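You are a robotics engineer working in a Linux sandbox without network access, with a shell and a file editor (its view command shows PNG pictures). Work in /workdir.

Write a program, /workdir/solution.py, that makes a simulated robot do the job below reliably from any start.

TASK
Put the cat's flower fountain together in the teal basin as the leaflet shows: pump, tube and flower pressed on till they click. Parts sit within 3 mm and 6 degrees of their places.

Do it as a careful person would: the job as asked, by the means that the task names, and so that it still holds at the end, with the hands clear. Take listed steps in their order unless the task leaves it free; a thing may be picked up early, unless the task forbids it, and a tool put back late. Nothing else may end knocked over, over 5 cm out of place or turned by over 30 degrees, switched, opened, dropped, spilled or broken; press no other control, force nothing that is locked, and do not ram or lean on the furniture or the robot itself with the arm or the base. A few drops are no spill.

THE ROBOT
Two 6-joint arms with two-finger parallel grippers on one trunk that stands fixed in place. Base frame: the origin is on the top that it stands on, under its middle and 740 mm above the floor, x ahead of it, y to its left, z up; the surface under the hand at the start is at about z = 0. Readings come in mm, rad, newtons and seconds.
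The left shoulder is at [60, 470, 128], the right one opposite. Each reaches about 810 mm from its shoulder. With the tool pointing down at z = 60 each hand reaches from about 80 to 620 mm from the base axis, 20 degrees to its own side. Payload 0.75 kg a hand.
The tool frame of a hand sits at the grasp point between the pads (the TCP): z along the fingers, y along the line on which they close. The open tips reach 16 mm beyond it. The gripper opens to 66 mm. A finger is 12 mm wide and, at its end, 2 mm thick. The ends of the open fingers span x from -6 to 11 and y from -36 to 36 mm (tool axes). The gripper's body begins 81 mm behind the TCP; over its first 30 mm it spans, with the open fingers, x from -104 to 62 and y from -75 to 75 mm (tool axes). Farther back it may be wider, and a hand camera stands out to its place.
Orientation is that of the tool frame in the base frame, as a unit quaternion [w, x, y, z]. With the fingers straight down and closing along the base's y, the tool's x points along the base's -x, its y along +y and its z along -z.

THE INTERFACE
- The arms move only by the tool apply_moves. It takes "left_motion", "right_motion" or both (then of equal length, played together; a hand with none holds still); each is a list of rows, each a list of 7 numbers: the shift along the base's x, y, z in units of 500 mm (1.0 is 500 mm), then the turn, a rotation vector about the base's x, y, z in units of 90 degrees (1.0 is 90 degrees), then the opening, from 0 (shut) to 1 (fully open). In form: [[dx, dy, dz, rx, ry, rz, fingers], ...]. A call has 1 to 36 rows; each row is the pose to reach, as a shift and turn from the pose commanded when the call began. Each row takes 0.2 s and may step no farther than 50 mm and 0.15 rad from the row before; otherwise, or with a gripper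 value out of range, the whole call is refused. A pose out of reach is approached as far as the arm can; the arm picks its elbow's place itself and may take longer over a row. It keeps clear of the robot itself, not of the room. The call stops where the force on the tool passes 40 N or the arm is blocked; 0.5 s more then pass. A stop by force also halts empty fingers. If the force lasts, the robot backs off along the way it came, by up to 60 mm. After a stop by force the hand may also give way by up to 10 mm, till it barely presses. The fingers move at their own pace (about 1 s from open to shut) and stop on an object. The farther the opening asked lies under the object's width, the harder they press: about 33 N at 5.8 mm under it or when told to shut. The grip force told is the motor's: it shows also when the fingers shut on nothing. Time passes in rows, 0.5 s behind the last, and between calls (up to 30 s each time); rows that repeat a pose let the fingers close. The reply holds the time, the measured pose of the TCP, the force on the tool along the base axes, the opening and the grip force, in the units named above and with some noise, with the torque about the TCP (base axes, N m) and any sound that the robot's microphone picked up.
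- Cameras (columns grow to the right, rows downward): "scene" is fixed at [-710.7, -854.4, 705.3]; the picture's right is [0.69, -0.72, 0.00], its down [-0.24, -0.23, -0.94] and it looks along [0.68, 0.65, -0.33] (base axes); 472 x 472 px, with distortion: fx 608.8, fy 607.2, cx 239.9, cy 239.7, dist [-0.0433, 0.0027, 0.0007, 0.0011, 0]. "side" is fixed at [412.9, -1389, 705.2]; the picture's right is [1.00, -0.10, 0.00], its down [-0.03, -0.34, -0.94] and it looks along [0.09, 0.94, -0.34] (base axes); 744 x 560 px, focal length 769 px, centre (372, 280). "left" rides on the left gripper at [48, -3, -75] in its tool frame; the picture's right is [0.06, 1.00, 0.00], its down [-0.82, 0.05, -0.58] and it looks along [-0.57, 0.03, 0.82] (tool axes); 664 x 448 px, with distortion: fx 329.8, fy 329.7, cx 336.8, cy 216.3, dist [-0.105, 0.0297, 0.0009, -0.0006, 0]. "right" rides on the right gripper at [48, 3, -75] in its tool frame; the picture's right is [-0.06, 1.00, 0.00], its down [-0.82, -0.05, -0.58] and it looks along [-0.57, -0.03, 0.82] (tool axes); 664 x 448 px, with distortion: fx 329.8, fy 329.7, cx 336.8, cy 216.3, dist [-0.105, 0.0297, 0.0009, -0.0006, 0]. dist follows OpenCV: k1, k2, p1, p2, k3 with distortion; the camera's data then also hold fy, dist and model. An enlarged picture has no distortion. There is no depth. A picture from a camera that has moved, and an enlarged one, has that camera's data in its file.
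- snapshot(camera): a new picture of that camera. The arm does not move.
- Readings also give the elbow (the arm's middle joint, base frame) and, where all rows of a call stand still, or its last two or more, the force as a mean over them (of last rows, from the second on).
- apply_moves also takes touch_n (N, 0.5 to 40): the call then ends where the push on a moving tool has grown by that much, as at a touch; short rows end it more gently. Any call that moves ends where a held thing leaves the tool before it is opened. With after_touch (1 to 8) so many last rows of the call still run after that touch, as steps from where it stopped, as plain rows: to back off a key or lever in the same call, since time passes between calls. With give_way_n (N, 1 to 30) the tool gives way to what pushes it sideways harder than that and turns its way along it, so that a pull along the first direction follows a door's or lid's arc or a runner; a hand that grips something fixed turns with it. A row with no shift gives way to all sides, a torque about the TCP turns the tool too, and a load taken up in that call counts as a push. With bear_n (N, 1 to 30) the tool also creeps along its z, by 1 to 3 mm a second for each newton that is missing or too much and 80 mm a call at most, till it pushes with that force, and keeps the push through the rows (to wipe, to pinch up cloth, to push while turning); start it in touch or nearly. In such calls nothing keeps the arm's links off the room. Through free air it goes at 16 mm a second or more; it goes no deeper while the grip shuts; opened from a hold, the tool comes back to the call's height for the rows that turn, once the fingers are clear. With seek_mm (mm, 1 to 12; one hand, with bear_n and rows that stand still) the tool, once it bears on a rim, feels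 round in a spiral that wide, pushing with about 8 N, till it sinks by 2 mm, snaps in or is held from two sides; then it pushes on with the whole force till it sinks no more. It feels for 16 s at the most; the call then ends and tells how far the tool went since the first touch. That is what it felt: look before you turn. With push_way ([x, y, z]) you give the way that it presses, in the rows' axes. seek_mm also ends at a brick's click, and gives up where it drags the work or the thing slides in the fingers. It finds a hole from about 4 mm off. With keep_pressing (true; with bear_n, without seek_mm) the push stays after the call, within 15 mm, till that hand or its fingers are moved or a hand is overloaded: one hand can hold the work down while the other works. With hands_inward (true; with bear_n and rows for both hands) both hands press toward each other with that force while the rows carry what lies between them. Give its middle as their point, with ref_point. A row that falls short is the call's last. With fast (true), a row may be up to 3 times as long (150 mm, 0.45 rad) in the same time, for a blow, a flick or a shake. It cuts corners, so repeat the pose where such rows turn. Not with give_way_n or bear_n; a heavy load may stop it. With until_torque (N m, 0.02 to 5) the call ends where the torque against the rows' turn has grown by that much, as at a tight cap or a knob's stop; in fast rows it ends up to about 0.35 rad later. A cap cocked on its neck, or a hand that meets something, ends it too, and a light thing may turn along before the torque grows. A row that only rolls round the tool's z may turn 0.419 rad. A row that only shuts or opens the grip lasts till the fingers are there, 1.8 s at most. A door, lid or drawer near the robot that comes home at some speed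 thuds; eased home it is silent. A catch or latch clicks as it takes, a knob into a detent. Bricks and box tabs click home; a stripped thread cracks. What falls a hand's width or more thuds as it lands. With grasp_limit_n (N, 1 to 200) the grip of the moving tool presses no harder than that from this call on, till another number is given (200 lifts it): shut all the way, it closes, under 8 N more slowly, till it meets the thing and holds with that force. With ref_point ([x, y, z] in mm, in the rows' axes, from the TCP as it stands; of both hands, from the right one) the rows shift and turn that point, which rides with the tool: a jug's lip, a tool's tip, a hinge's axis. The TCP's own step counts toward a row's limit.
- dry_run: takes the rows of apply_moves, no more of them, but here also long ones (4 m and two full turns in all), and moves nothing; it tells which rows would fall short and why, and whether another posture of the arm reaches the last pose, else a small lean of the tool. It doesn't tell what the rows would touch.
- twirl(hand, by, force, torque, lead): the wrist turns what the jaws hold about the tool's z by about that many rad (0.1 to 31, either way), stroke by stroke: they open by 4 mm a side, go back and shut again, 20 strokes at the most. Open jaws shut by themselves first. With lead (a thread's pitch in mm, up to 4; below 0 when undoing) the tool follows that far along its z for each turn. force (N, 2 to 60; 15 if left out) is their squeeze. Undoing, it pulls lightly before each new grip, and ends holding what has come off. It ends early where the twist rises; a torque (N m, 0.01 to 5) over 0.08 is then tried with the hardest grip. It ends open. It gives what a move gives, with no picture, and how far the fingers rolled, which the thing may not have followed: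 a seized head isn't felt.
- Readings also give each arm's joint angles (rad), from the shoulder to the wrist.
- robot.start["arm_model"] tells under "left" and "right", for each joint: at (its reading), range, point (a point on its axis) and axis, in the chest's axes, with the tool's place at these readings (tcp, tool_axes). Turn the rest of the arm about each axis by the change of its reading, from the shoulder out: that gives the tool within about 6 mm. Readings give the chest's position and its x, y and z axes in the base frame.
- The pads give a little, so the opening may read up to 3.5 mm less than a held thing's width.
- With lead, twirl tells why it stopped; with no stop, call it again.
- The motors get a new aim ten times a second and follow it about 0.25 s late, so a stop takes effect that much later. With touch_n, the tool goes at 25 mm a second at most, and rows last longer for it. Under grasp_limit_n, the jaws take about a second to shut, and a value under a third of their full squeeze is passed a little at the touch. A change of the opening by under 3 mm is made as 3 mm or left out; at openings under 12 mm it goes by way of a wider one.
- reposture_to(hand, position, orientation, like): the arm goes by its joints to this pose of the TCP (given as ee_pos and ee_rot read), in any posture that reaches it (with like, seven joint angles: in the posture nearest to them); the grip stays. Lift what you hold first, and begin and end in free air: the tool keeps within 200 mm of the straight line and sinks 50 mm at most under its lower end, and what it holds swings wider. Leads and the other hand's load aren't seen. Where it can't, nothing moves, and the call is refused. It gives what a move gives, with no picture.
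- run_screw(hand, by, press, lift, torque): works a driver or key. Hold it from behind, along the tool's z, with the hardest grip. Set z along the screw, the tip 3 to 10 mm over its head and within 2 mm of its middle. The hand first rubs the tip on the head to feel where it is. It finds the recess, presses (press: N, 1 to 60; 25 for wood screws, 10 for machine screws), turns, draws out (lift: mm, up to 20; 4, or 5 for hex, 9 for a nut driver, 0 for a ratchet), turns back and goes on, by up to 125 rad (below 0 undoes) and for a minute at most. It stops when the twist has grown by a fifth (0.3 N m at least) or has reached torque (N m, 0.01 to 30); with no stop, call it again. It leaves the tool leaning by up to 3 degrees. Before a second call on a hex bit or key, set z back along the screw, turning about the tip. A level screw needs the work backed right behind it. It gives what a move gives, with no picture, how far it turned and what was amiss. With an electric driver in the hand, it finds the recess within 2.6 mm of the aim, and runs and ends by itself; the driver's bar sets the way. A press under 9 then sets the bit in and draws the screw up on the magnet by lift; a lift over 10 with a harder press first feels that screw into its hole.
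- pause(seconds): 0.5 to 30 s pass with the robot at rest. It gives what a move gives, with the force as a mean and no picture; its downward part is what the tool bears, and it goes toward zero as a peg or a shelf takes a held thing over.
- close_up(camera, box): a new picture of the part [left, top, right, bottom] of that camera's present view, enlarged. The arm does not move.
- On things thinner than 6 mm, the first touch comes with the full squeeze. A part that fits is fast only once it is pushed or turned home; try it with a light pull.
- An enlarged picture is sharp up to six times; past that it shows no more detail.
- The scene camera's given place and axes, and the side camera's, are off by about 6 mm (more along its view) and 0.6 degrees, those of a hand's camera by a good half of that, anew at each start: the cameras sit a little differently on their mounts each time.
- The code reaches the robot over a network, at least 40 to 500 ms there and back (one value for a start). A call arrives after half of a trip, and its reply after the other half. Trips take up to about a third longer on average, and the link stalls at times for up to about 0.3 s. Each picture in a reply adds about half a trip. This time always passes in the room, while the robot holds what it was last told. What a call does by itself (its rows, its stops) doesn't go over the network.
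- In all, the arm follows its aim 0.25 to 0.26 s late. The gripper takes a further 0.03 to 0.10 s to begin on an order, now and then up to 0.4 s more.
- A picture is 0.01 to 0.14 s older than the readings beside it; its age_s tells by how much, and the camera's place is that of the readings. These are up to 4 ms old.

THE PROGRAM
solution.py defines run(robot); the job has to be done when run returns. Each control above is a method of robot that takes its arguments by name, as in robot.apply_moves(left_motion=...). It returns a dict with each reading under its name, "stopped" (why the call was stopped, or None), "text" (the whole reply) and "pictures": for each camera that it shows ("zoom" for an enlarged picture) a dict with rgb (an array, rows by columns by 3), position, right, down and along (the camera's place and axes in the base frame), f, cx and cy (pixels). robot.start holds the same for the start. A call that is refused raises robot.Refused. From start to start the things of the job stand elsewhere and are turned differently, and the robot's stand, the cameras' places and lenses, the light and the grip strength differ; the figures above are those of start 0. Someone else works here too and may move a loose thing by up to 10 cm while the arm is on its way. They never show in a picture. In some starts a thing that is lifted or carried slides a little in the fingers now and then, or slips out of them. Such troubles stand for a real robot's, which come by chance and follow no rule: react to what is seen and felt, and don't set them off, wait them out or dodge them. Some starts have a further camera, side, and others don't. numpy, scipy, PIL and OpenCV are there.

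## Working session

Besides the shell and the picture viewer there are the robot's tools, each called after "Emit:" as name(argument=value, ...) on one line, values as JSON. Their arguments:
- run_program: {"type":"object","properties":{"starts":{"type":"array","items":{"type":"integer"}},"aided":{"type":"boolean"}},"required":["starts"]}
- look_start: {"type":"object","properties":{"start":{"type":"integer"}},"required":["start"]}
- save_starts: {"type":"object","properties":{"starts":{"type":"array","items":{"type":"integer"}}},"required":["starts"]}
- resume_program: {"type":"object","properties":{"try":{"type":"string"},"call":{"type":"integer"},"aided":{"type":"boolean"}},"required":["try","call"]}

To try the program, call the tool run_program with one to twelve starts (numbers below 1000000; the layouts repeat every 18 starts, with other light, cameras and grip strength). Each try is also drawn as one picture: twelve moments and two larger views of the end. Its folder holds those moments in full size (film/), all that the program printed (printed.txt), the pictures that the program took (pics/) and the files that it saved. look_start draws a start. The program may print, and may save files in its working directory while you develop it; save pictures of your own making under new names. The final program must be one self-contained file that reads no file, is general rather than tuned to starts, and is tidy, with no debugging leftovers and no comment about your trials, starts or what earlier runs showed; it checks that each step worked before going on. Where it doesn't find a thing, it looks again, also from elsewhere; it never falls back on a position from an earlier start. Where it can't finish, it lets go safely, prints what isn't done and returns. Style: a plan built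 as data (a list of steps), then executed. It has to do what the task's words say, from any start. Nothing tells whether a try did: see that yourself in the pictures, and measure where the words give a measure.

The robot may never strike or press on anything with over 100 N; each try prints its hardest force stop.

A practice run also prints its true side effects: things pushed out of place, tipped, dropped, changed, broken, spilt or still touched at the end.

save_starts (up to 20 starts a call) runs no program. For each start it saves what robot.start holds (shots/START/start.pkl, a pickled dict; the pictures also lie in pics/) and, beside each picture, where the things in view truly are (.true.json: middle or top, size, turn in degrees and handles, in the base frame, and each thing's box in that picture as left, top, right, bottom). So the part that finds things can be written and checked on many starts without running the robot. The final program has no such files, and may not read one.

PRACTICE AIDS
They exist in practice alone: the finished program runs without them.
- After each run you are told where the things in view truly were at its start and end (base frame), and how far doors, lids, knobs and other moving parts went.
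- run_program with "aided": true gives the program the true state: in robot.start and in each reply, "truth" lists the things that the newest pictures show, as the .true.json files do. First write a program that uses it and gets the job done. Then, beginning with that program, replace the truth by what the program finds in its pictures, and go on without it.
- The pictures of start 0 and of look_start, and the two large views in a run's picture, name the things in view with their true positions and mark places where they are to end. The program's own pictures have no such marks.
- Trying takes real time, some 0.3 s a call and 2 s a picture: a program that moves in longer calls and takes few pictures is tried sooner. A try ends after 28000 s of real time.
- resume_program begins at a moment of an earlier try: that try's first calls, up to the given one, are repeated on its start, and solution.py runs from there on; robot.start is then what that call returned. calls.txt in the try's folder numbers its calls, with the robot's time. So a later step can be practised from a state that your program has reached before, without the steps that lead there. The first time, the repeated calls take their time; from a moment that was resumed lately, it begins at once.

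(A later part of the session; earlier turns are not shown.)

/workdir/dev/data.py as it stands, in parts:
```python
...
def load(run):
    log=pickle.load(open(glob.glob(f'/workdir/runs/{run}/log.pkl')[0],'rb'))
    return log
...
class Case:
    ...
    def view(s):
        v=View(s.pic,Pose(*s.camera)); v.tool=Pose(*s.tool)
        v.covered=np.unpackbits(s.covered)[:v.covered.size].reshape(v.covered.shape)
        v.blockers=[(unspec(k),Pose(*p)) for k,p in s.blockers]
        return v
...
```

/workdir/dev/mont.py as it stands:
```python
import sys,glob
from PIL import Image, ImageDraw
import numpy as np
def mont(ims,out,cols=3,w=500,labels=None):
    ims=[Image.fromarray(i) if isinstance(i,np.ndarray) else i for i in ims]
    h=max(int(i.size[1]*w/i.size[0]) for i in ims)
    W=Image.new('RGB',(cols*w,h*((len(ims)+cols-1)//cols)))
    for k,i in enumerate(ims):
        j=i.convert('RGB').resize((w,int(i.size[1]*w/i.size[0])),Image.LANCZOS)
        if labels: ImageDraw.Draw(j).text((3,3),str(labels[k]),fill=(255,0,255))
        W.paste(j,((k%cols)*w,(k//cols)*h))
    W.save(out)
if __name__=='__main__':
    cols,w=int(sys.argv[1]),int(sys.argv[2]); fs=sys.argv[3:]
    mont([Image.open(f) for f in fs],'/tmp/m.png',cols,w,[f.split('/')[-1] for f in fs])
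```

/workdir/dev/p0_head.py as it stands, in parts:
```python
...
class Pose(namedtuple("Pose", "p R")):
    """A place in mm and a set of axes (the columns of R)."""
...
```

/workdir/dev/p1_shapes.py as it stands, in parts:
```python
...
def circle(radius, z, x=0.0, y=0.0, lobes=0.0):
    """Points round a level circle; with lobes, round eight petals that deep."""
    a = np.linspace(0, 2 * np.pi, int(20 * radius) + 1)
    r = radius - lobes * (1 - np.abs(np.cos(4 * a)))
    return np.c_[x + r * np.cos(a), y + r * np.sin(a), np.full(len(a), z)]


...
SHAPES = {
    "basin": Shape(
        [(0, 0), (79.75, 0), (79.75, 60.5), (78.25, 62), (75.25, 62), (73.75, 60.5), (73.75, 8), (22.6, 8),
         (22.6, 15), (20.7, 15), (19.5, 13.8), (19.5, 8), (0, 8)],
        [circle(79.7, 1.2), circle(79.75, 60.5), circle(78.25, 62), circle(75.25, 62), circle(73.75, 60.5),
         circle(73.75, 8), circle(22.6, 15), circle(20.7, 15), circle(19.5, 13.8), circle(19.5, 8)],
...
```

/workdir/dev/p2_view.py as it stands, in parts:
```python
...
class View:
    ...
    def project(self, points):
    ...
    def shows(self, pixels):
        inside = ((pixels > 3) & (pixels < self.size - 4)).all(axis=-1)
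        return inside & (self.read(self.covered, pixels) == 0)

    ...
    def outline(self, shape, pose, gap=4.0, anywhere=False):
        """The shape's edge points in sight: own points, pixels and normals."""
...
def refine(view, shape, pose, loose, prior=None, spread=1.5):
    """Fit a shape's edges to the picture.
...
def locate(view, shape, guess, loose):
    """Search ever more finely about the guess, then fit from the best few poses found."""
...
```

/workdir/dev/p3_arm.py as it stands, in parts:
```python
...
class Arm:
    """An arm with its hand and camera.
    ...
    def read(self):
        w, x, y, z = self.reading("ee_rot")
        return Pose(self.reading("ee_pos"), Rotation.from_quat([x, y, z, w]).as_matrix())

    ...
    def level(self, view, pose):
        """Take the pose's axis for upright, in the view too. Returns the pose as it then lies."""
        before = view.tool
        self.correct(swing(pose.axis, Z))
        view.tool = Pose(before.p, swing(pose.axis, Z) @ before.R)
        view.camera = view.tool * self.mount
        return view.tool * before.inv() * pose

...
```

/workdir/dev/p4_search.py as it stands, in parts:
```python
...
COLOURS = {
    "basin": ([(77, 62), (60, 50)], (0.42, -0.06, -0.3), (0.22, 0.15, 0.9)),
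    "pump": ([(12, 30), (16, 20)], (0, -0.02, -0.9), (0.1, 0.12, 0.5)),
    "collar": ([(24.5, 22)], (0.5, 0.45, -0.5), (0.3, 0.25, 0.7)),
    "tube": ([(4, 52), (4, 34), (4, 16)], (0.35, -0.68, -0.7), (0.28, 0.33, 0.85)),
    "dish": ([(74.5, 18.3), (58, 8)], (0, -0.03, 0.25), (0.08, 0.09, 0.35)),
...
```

```bash
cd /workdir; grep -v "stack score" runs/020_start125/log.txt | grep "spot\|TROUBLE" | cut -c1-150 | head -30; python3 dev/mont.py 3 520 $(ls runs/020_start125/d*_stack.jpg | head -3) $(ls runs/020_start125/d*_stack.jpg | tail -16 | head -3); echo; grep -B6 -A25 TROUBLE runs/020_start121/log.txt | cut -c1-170
```

```text
  9   [3] spot pump score 0.47 seen 324 moved [-0.2  0.5  7.8] turned [-1.9  0.4 -0.1] trust 0.47 at [247.0 189.0  23.0]
  9   [4] spot collar score 0.89 seen 628 moved [-0.1  0.4  0.6] turned [ 0.4 -0.4  0.0] trust 0.89 at [247.0 190.0  11.0]
  9   [5] spot pod score 0.69 seen 372 moved [-0.0 -0.2 -1.9] turned [-3.1 -0.8  0.0] trust 0.69 at [247.0 187.0  10.0]
 10   [6] spot pump score 0.92 seen 319 moved [0.0 0.5 0.3] turned [ 0.7 -0.2  0.0] trust 0.84 at [165.0 168.0   9.0]
 14   [8] spot tube score 0.88 seen 255 moved [-0.3  1.8  8.5] turned [-0.8  0.1 -0.0] trust 0.88 at [181.0 241.0  10.0]
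 20   [10] spot pump score 0.57 seen 208 moved [-0.7 -0.6  2.4] turned [-0.0  2.3 -0.0] trust 0.45 at [ 231.0 -106.0   12.0]
 20   [11] spot pod score 0.89 seen 244 moved [ 0.6 -0.7  1.9] turned [-0.3 -0.9  0.0] trust 0.67 at [ 227.0 -101.0    6.0]
 24   [13] spot flower score 0.93 seen 388 moved [ 0.7 -0.9  1.8] turned [-1.1 -0.5 -0.3] trust 0.93 at [ 155.0 -164.0    3.0]
 25   [14] spot pump score 0.60 seen 430 moved [ 0.2 -0.6  2.5] turned [ 1.3 -0.3  0.0] trust 0.60 at [ 229.0 -107.0    9.0]
 25   [15] spot pod score 0.91 seen 532 moved [ 0.1 -1.2  2.2] turned [-0.7 -0.2 -0.0] trust 0.91 at [ 228.0 -100.0    5.0]
 26   [16] spot pump score 0.52 seen 438 moved [ 0.4 -0.5  1.7] turned [ 1.4  0.2 -0.0] trust 0.52 at [156.0 -83.0   8.0]
 26   [17] spot pod score 0.91 seen 538 moved [ 0.6 -1.5  2.3] turned [-0.5 -0.1 -0.0] trust 0.91 at [152.0 -74.0   4.0]
 27   [18] spot disc score 0.82 seen 1617 moved [0.6 0.0 0.2] turned [-0.1  0.4 -0.1] trust 0.82 at [ 314.0 -237.0    7.0]
167   [68] spot pod score 0.23 seen 553 moved [ 1.3 -1.2 -2.0] turned [-0.1  0.1 -0.0] trust 0.22 at [533.0 235.0   1.0]
196 TROUBLE dish the dish was not found [([120.0, 264.0, -21.0], [8.0, 28.0], 0)]

140 above [-0.0  0.4 25.1]
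142   [67] see dish score 0.81 seen 1550 moved [ 0.7  1.1 -0.3] turned [ 0.3 -0.2  0.3] 
142 down [ 1.7 -1.0  0.7]
143 gripped 26.5 32.6
146   [68] stack score 0.72 seen 2974 moved [14.7  7.5 -0.3] turned [ 1.6  2.9 -0.0] 
147 STOPPED stopped in row 10 (left hand): the held thing left the tool; the commanded pose is now the measured one
147 TROUBLE dish stopped in row 10 (left hand): the held thing left the tool; the commanded pose is now the measured one [([93.0, 277.0, -21.0], [8.0, 28.0], 0)]
154   [69] stack score 0.67 seen 3129 moved [-4.7 -1.0 -2.0] turned [-0.4  1.3  0.0] 
159   [70] stack score 0.76 seen 3264 moved [ 0.8  1.2 -4.6] turned [-1.9 -2.8 -0.0] 
164   [71] stack score 0.68 seen 2813 moved [1.0 1.5 0.8] turned [-0.1  0.1 -0.0] 
167   [72] stack score 0.66 seen 1343 moved [-0.9 -3.1 -0.9] turned [-0.0  0.4  0.0] 
168   [73] spot disc score 0.47 seen 1605 moved [-1.7 -0.2  1.2] turned [-0.2 -1.1  0.4] trust 0.47 at [346.0 277.0  28.0]
168   [74] spot dish score 0.82 seen 1832 moved [-0.1  0.0  0.1] turned [-0.2 -0.1 -0.2] trust 0.82 at [348.0 278.0  11.0]
168 pick dish yaw -67 of -67 open 54 room 120
171   [75] see dish score 0.86 seen 1557 moved [7.5 4.6 2.0] turned [ 0.7 -0.9  2.3] 
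174   [76] see dish score 0.81 seen 1451 moved [ 0.3  0.6 -1.2] turned [ 0.4 -0.2  0.4] 
174 above [ 0.1 -1.2 26.3]
176   [77] see dish score 0.81 seen 1568 moved [ 0.3  0.6 -0.2] turned [ 0.3 -0.1  0.3] 
176 down [ 0.8 -1.6  0.8]
177 gripped 26.5 32.9
180   [78] stack score 0.73 seen 3142 moved [-1.8 -0.4  5.1] turned [ 1.9  2.8 -0.0] 
185   [79] part score 0.71 seen 2378 moved [ 1.9 -1.4 -2.2] turned [-0.2 -1.2  1.0] near 0.33 wide 0.71
185   [80] stack score 0.79 seen 2608 moved [ 0.1 -0.2  0.2] turned [-0.0  0.0 -0.0] 
188   [81] part score 0.71 seen 2337 moved [-0.4  0.0 -0.8] turned [0.1 0.0 1.8] near 0.71 wide 0.71
188   [82] stack score 0.79 seen 2693 moved [ 0.1  0.1 -0.1] turned [ 0.0 -0.0 -0.0] 
191   [83] part score 0.71 seen 2314 moved [ 0.0  0.5 -0.2] turned [0.1 0.1 0.7] near 0.71 wide 0.71
191   [84] stack score 0.78 seen 2491 moved [-0.0  0.1  0.0] turned [ 0.0  0.0 -0.0] 
191 over [-0.5  0.5  4.5] tilt 0.4 [([1.0, 1.0, 90.0], [118.0, 140.0], 0)]
192 lower 51 [-0.5  0.6 50.7] tilt [0.1 0.4 0.2] F [-0.5 -0.6 -0.1] w 26.5
193 lower -2 [ 2.4  1.2 31.9] tilt [ 0.3 -2.5  0.3] F [-15.2   1.3  33.7] w 26.5
193 STUCK 31.92044949569609
196   [85] part score 0.68 seen 2190 moved [0.6 0.1 4.9] turned [-5.0 -1.1 -1.4] near 0.27 wide 0.68
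```

View /tmp/m.png

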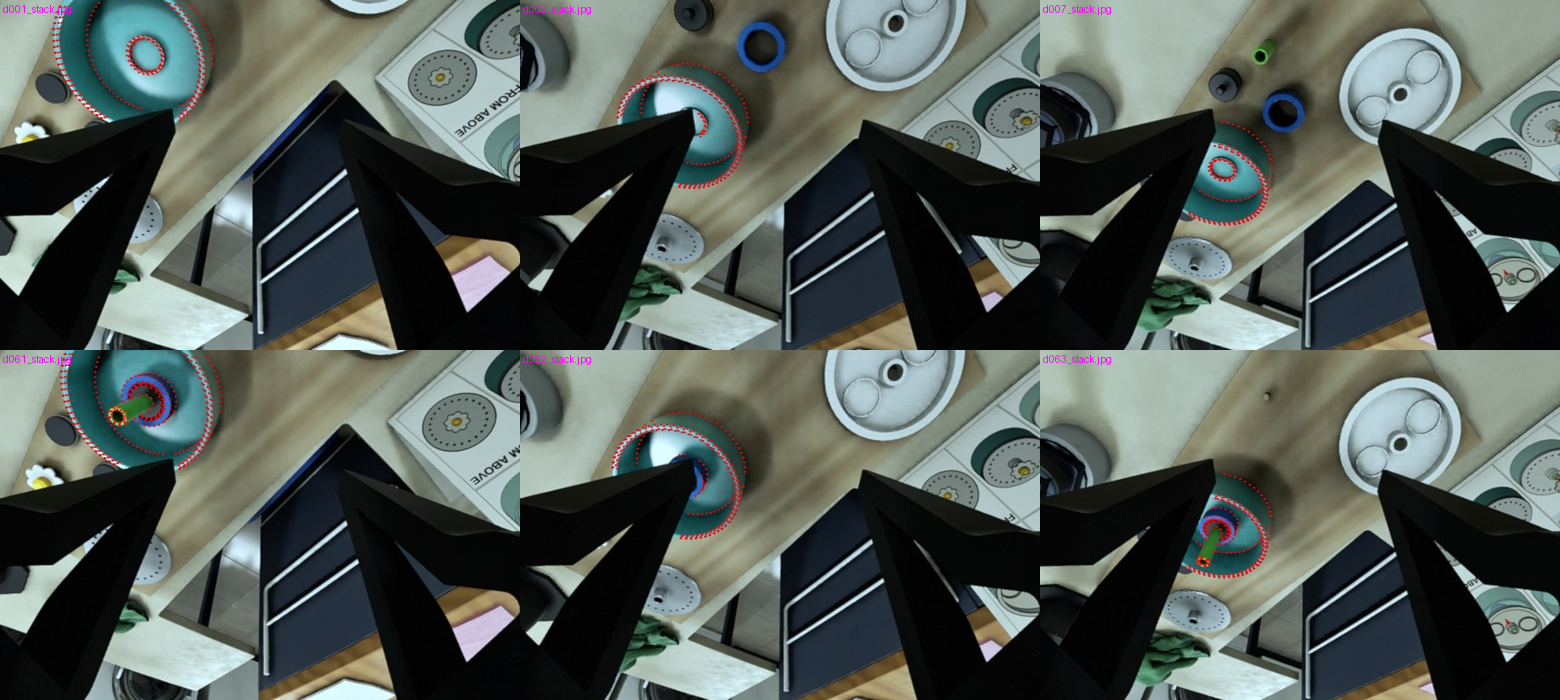

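```bash
cd /workdir && grep -A32 "193 STUCK" runs/020_start121/log.txt | grep -v "stack score" | cut -c1-170; echo; echo "dish/disc lowerings:"; for r in runs/01[6789]_* runs/020_*; do awk -v r=$r '/ pick /{k=$3} /lower/ && (k=="dish"||k=="disc") && $3<0 {print substr(r,6),k,$0}' $r/log.txt; done | cut -c1-125 | awk '{print}' | sort -k2,2 -s | head -90
```

```text
193 STUCK 31.92044949569609
196   [85] part score 0.68 seen 2190 moved [0.6 0.1 4.9] turned [-5.0 -1.1 -1.4] near 0.27 wide 0.68
201   [87] part score 0.73 seen 2198 moved [ 0.0 -1.1 -0.0] turned [ 0.1 -0.2  2.8] near 0.71 wide 0.73
201 over [11.1 -4.1  6.1] tilt 1.0 [([0.0, -16.0, 96.0], [121.0, 148.0], 2)]
205   [89] part score 0.72 seen 2188 moved [ 1.5  0.4 -0.4] turned [ 0.3  0.1 -0.0] near 0.72 wide 0.72
205 over [ 1.2 -1.2  7.4] tilt 2.1 [([-1.0, -2.0, 93.0], [117.0, 146.0], 2)]
210   [91] part score 0.72 seen 2248 moved [ 0.7 -0.3  1.0] turned [-0.3 -0.3 -1.0] near 0.71 wide 0.72
210 over [-1.2  0.9  6.1] tilt 0.3 [([0.0, 2.0, 92.0], [120.0, 141.0], 0)]
211 lower 51 [-0.6  0.5 50.8] tilt [-0.2 -0.3  0.1] F [1.9 0.2 0.2] w 26.5
212 lower -2 [-1.0  0.7  0.3] tilt [-0.0 -0.7  0.4] F [2.1 0.6 2.8] w 26.5
216   [94] inspect score 0.74 seen 2034 moved [-0.1 -0.1  0.0] turned [-0.0  0.0 -0.6] near 0.74 wide 0.75
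216 colour 0.57
216 CONFIRM dish (array([-0.1, -0.1,  0.0]), 'tilt 0.0') [([0.0, 1.0, 25.0], [54.0, 74.0], 0)]
219 pick pod yaw 78 of 78 open 66 room 21
222   [95] see pod score 0.87 seen 485 moved [-8.1 -0.2 -0.1] turned [-1.3 -0.1 -0.0] 
225   [96] see pod score 0.90 seen 500 moved [-3.5  2.8  0.9] turned [-1.5 -0.7 -0.0] 
225 above [-1.0 -4.0 24.1]
227   [97] see pod score 0.90 seen 500 moved [-0.2 -0.4  0.3] turned [-1.4 -0.6 -0.0] 
227 above [-0.3  0.1 24.7]
229   [98] see pod score 0.94 seen 540 moved [-0.6  0.8  0.2] turned [-1.7 -0.8 -0.0] 
229 down [-0.7 -0.7 -0.5]
230 gripped 38.5 15.9
234   [99] part score 0.91 seen 396 moved [ 0.9 -0.4  0.2] turned [-1.5 -1.0  0.0] near 0.91 wide 0.92
236   [101] part score 0.92 seen 390 moved [-0.0  0.0  0.0] turned [-0.2 -0.0  0.0] near 0.92 wide 0.91
240   [103] part score 0.94 seen 391 moved [-0.1 -0.2  0.1] turned [-0.1 -0.1  0.0] near 0.94 wide 0.94

dish/disc lowerings:
016_start100 disc 664 lower -2 [ 0.5 -0.3  0.7] tilt [-0.4  0.3 -0.0] F [ 1.0 -0.3  1.5] w 29.3
016_start101 disc 280 lower -2 [-0.0 -0.0 -0.2] tilt [-0.3  0.3  0.2] F [-1.2 -0.7  4.4] w 29.4
016_start102 disc 256 lower -2 [-0.8 -0.2 -0.8] tilt [-0.1  0.3 -0.3] F [ 1.1 -0.4  0.1] w 29.1
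016_start103 disc 268 lower -2 [-1.1 -0.4 -0.2] tilt [-0.3  0.1 -0.0] F [ 0.6 -0.6  2.7] w 28.8
017_start0 disc 280 lower -2 [-0.3  0.9 -0.2] tilt [-0.0  0.2 -0.0] F [-0.1 -0.1  3.2] w 28.5
017_start100 disc 238 lower -2 [ 0.3  0.4 -0.4] tilt [-0.1  0.6  0.1] F [-0.5 -0.3  3.3] w 29.3
017_start104 disc 256 lower -2 [ 0.6  0.8 -0.9] tilt [ 0.0  0.2 -0.1] F [0.3 0.4 5.8] w 29.0
017_start105 disc 268 lower -2 [-0.4  0.2  0.3] tilt [0.0 0.1 0.0] F [ 1.1 -0.4  0.3] w 29.0
018_start106 disc 274 lower -2 [-0.2  0.4 -1.1] tilt [-0.1  0.4 -0.1] F [0.2 0.1 0.6] w 29.0
018_start107 disc 255 lower -2 [ 0.6  0.2 -0.6] tilt [-0.0  0.1 -0.0] F [ 0.4 -1.2  7.1] w 28.5
018_start108 disc 235 lower -2 [0.1 0.6 0.5] tilt [ 0.2  0.5 -0.0] F [ 0.8 -0.2  0.5] w 28.6
018_start109 disc 244 lower -2 [ 0.1 -0.8 -0.1] tilt [ 0.1  0.3 -0.3] F [-1.1 -0.8  6.6] w 28.8
018_start110 disc 259 lower -2 [-0.8  0.1 -0.6] tilt [-0.3 -0.1 -0.0] F [ 0.0 -0.1  2.0] w 28.7
018_start111 disc 234 lower -2 [ 0.4 -0.2 -0.6] tilt [ 0.1 -0.2 -0.4] F [1.2 0.5 4.2] w 29.1
018_start112 disc 250 lower -2 [-0.0  0.7 -0.1] tilt [ 0.1  0.0 -0.1] F [ 0.3 -0.2  7.1] w 28.6
018_start113 disc 257 lower -2 [0.5 0.7 0.0] tilt [ 0.1  0.4 -0.0] F [-0.1 -0.4  6.1] w 28.9
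018_start114 disc 240 lower -2 [-0.5  0.4 -0.0] tilt [-0.1  0.1 -0.1] F [ 1.9 -0.2 -0.3] w 28.5
018_start115 disc 268 lower -2 [-0.6  0.0  0.1] tilt [0.1 0.4 0.1] F [ 0.6 -1.2  2.5] w 29.0
019_start108 disc 477 lower -2 [ 0.5  0.5 -0.0] tilt [-0.7 -0.1 -0.0] F [ 0.3 -0.9  4.6] w 28.6
019_start109 disc 374 lower -2 [-0.4 -0.1 -0.3] tilt [-0.2  0.1 -0.1] F [ 0.4 -0.3  6.2] w 28.8
019_start110 disc 457 lower -2 [ 0.4  0.9 -0.2] tilt [-0.1  0.2 -0.0] F [-0.1 -0.3  0.0] w 28.7
019_start112 disc 310 lower -2 [ 0.4  0.3 -0.1] tilt [-0.2  0.2  0.0] F [-0.8  0.8  6.2] w 28.6
020_start108 disc 272 lower -2 [-0.1  0.4 -0.5] tilt [0.1 0.1 0.2] F [ 1.2 -2.1  4.8] w 28.6
020_start116 disc 234 lower -2 [-0.7  0.6 -0.0] tilt [-0.1  0.0 -0.2] F [ 1.6 -1.7  0.0] w 29.3
020_start117 disc 270 lower -2 [0.5 0.6 0.2] tilt [0.2 0.2 0.2] F [ 0.3 -0.3  9.6] w 29.3
020_start118 disc 274 lower -2 [-0.6  0.3  0.1] tilt [-0.1  0.3  0.2] F [-0.6 -0.1  1.0] w 29.4
020_start119 disc 297 lower -2 [ 0.5  0.8 -0.6] tilt [-0.2  0.5 -0.0] F [-0.2  0.5  5.9] w 29.4
020_start120 disc 271 lower -2 [-0.1 -0.4 -0.0] tilt [ 0.1  0.5 -0.4] F [-0.3 -1.0  6.2] w 29.2
020_start121 disc 304 lower -2 [-0.6 -0.1  0.3] tilt [ 0.1 -0.7 -0.3] F [-0.4  0.1  2.1] w 28.6
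020_start122 disc 243 lower -2 [-0.5 -0.6 -0.5] tilt [-0.0  0.3 -0.1] F [-0.8 -0.8  6.0] w 29.0
020_start123 disc 229 lower -2 [ 0.2  0.1 -0.6] tilt [ 0.2  0.4 -0.2] F [-1.1 -1.0  2.3] w 29.0
020_start124 disc 257 lower -2 [ 0.4  0.0 -0.6] tilt [-0.1  0.4 -0.0] F [0.6 0.3 0.7] w 28.7
020_start126 disc 235 lower -2 [-0.1  0.6 -0.7] tilt [-0.2  0.5  0.1] F [-0.6 -1.1  0.2] w 28.7
016_start100 dish 166 lower -2 [-1.0 -0.5  0.2] tilt [-0.0 -0.3  0.0] F [1.1 0.1 2.7] w 26.8
016_start101 dish 180 lower -2 [0.9 0.6 1.9] tilt [-0.1 -0.3  0.4] F [-0.4  1.1  5.0] w 26.5
016_start102 dish 166 lower -2 [ 0.2 -0.2  0.2] tilt [0.1 0.3 0.6] F [0.4 0.4 5.5] w 26.5
016_start103 dish 174 lower -2 [0.1 0.0 0.1] tilt [ 0.2 -0.4  0.3] F [2.0 2.0 2.6] w 26.6
017_start0 dish 149 lower -2 [ 0.7 -1.2 -0.6] tilt [0.2 0.4 0.0] F [-0.7  0.9  2.7] w 26.9
017_start100 dish 149 lower -2 [-0.9 -0.7  0.2] tilt [ 0.4 -0.1  0.0] F [0.8 0.1 3.3] w 26.8
017_start104 dish 159 lower -2 [-0.0 -1.0 -0.4] tilt [ 0.0  0.3 -0.2] F [ 0.0 -0.4  6.2] w 26.7
017_start105 dish 183 lower -2 [-0.0 -0.7 -0.0] tilt [ 0.2  0.2 -0.0] F [-0.0  0.4  6.8] w 26.7
018_start106 dish 187 lower -2 [ 0.9 -0.3 -0.7] tilt [-0.0  0.3  0.0] F [0.0 0.0 2.7] w 27.1
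018_start107 dish 168 lower -2 [-0.2  0.3 -0.3] tilt [ 0.3 -0.6  0.5] F [-0.5  0.1  4.1] w 26.6
018_start108 dish 152 lower -2 [-0.6 -0.9 -0.3] tilt [-0.4  0.1  0.1] F [1.3 0.4 3.6] w 26.9
018_start109 dish 157 lower -2 [-0.8 -0.4 -0.0] tilt [-0.1 -0.2  0.1] F [ 0.2 -0.4  3.5] w 26.6
018_start110 dish 162 lower -2 [-0.9  0.1  0.3] tilt [-0.1 -0.2  0.3] F [-0.7 -0.2  4.3] w 27.1
018_start111 dish 145 lower -2 [-0.9 -0.1 -0.8] tilt [ 0.2 -0.1  0.0] F [0.7 0.0 2.6] w 26.9
018_start112 dish 145 lower -2 [-0.2 -0.3  0.0] tilt [0.2 0.3 0.0] F [-1.4  0.6  5.7] w 27.3
018_start113 dish 161 lower -2 [-0.5  0.4  0.5] tilt [-0.2  0.2  0.4] F [-0.0 -1.0  4.9] w 27.1
018_start114 dish 157 lower -2 [ 0.2 -0.3 -0.1] tilt [ 0.3 -0.6 -0.1] F [-1.8 -0.1  6.5] w 26.9
018_start115 dish 180 lower -2 [-0.4  0.1  0.1] tilt [0.1 0.0 0.4] F [-1.7  0.4  3.0] w 27.1
019_start108 dish 314 lower -2 [-0.4 -0.7  1.7] tilt [ 0.1  0.1 -0.0] F [ 0.0 -0.2  6.4] w 26.9
019_start110 dish 248 lower -2 [-0.7 -0.4  0.0] tilt [ 0.6 -0.4  0.0] F [-0.2 -0.5  3.5] w 26.7
019_start112 dish 221 lower -2 [-0.3 -0.3  0.3] tilt [0.0 0.3 0.0] F [-0.4  0.8  1.5] w 27.3
020_start108 dish 179 lower -2 [-0.1 -1.3  0.2] tilt [0.1 0.1 0.0] F [-0.5 -0.1  4.3] w 27.1
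020_start116 dish 150 lower -2 [ 0.1 -1.1 -0.4] tilt [-0.0  0.4  0.0] F [ 0.8 -0.5  4.4] w 27.0
020_start117 dish 160 lower -2 [-0.1 -0.3  0.3] tilt [ 0.1 -0.0  0.3] F [-0.4  0.3  7.8] w 27.2
020_start118 dish 165 lower -2 [ 0.3  0.3 -0.3] tilt [ 0.2 -0.6 -0.1] F [-0.8  0.1  7.7] w 26.7
020_start119 dish 192 lower -2 [-0.0  0.4  0.7] tilt [ 0.1 -0.6  0.4] F [1.6 0.8 2.4] w 26.5
020_start120 dish 187 lower -2 [-0.6  0.4 -0.4] tilt [-0.0 -0.4  0.5] F [-0.2 -0.4  3.2] w 26.6
020_start121 dish 193 lower -2 [ 2.4  1.2 31.9] tilt [ 0.3 -2.5  0.3] F [-15.2   1.3  33.7] w 26.5
020_start121 dish 212 lower -2 [-1.0  0.7  0.3] tilt [-0.0 -0.7  0.4] F [2.1 0.6 2.8] w 26.5
020_start122 dish 150 lower -2 [ 0.2 -0.5 -0.2] tilt [ 0.3  0.2 -0.2] F [-1.0  1.1  6.3] w 26.9
020_start123 dish 149 lower -2 [-0.2 -0.3  0.2] tilt [ 0.3  0.3 -0.1] F [1.1 0.5 2.7] w 27.1
020_start124 dish 148 lower -2 [-0.0 -0.3 -0.2] tilt [-0.2  0.2  0.2] F [-0.4  0.5  3.4] w 27.0
020_start126 dish 149 lower -2 [-0.7 -0.7 -0.1] tilt [ 0.2 -0.3  0.0] F [-0.4  0.3  3.9] w 27.1
```

```bash
cd /workdir/dev; cat > d3.py <<'E'
from data import *
NAMES={'basin':'basin','pump':'fountain pump','collar':'collar','tube':'tube','dish':'dish','pod':'pod','disc':'disc','flower':'spout'}
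def feats(view):
    red, green, blue = cv2.GaussianBlur(view.tone, (0, 0), 1.0).transpose(2, 0, 1) / 100
    light = (red + green + blue) / 3
    return np.dstack([green - red, blue - green, light - np.median(light[view.covered == 0])])
class L:
    def __init__(s,start): s.start=start; s.readings=dict(start)
say=lambda *a:None
import vt; vt.say=say
out=[]
seen=set()
for run in sorted(glob.glob('/workdir/runs/01[5678]_*')+glob.glob('/workdir/runs/02*')):
    st=run.split('start')[1]
    if st in seen: continue
    seen.add(st)
    log=pickle.load(open(run+'/log.pkl','rb')); link=L(log[0][2]); arms={h:Arm(link,h) for h in('left','right')}
    T={}
    for n,kw,r in log[:30]:
        for t in r.get('truth') or []:
            for k,v in NAMES.items():
                if v in t['name'] and 'board' not in t['name'] and abs(t['foot_top_z'][0]-8)<2: T.setdefault((k,round(t['centre'][0]/30) if k=='pod' else 0),np.array([*t['centre'][:2],8.]))
    k=0
    for n,kw,r in log[1:]:
        if n=='apply_moves': link.readings=r
        if n!='snapshot': continue
        k+=1
        if k>6: break
        a=arms[kw['camera']]; pic=r['pictures'][a.side]; v=a.view(pic)
        b=Pose(T['basin',0],np.eye(3))
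        f=locate(v,SHAPES['basin'],b,np.array([12,12,8,3,3,.1]))
        f=refine(v,SHAPES['basin'],f.pose,np.array([20,20,12,4,4,.1]))
        if f.score<0.45: continue
        fp=a.level(v,f.pose); d=fp.p-b.p
        F=feats(v); rec=dict(run=run[14:],side=a.side,k=k,parts=[],floor=fp.p[2],basin=fp.p,pic=pic,camera=tuple(v.camera),covered=np.packbits(v.covered),tool=tuple(v.tool))
        for (kind,_),p in T.items():
            sh=SHAPES[kind]
            g=locate(v,sh.plain,Pose(p+d,np.eye(3)),np.array([6,6,3,1,1,.1]))
            ins=len(v.outline(sh.plain,g.pose)[0])/max(len(v.outline(sh.plain,g.pose,anywhere=True)[0]),1)
            if g.score<0.5 or ins<0.55: continue
            px=v.project(np.vstack([g.pose.p+circle(r_,z)[::5] for r_,z in COLOURS[kind][0]])); s=v.shows(px)
            if s.sum()>3: rec['parts'].append((kind,g.pose.p,g.score,ins,np.median(v.read(F,px)[s],axis=0)))
        rec['median']=np.median(F[v.covered==0],axis=0)
        out.append(rec)
    print(run,len(out),flush=True)
    del log
pickle.dump(out,open('/workdir/dev/colours.pkl','wb'))
E
timeout 560 python3 d3.py | tail -2
```

```text
/workdir/runs/020_start125 180
/workdir/runs/020_start126 186
```

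```bash
cd /workdir; ls dev; wc -l dev/p*.py dev/debug.py solution.py; cat dev/build.sh
```

```text
an1.py
an2.py
an3.py
an4.py
an5.py
an6.py
b2.py
b3.py
b4.py
b5.py
b6.py
base0.py
build.sh
bundle.py
c1.py
c2.py
c3.py
c4.py
c5.py
c6.py
colours.pkl
d1.py
d2.py
d3.py
data.py
debug.py
dims.py
exp1.py
exp2.py
exp3.py
exp4.py
exp5.py
exp6.py
fing.py
fing2.py
fing3.py
kin.py
logger.py
mont.py
old_p3_018.txt
old_p5_015.txt
old_p5_018.txt
p0_head.py
p1_shapes.py
p2_view.py
p3_arm.py
p4_search.py
p5_job.py
replay.py
sh2.py
sh3.py
sh4.py
sh5.py
shapes0.py
t1.py
t2.py
t3.py
t4.py
t5.py
t6.py
vt.py
    64 dev/p0_head.py
   169 dev/p1_shapes.py
   196 dev/p2_view.py
   220 dev/p3_arm.py
    99 dev/p4_search.py
   612 dev/p5_job.py
    91 dev/debug.py
  1451 solution.py
  2902 total
#!/bin/bash
# build.sh        -> solution.py with the dev hooks (#D lines + debug.py)
# build.sh final  -> clean solution.py
cd /workdir/dev
if [ "$1" = final ]; then cat p[0-9]_*.py | grep -v '#D$' > ../solution.py
else cat p[0-9]_*.py debug.py "$@" > ../solution.py; fi
python3 -m py_compile ../solution.py
```

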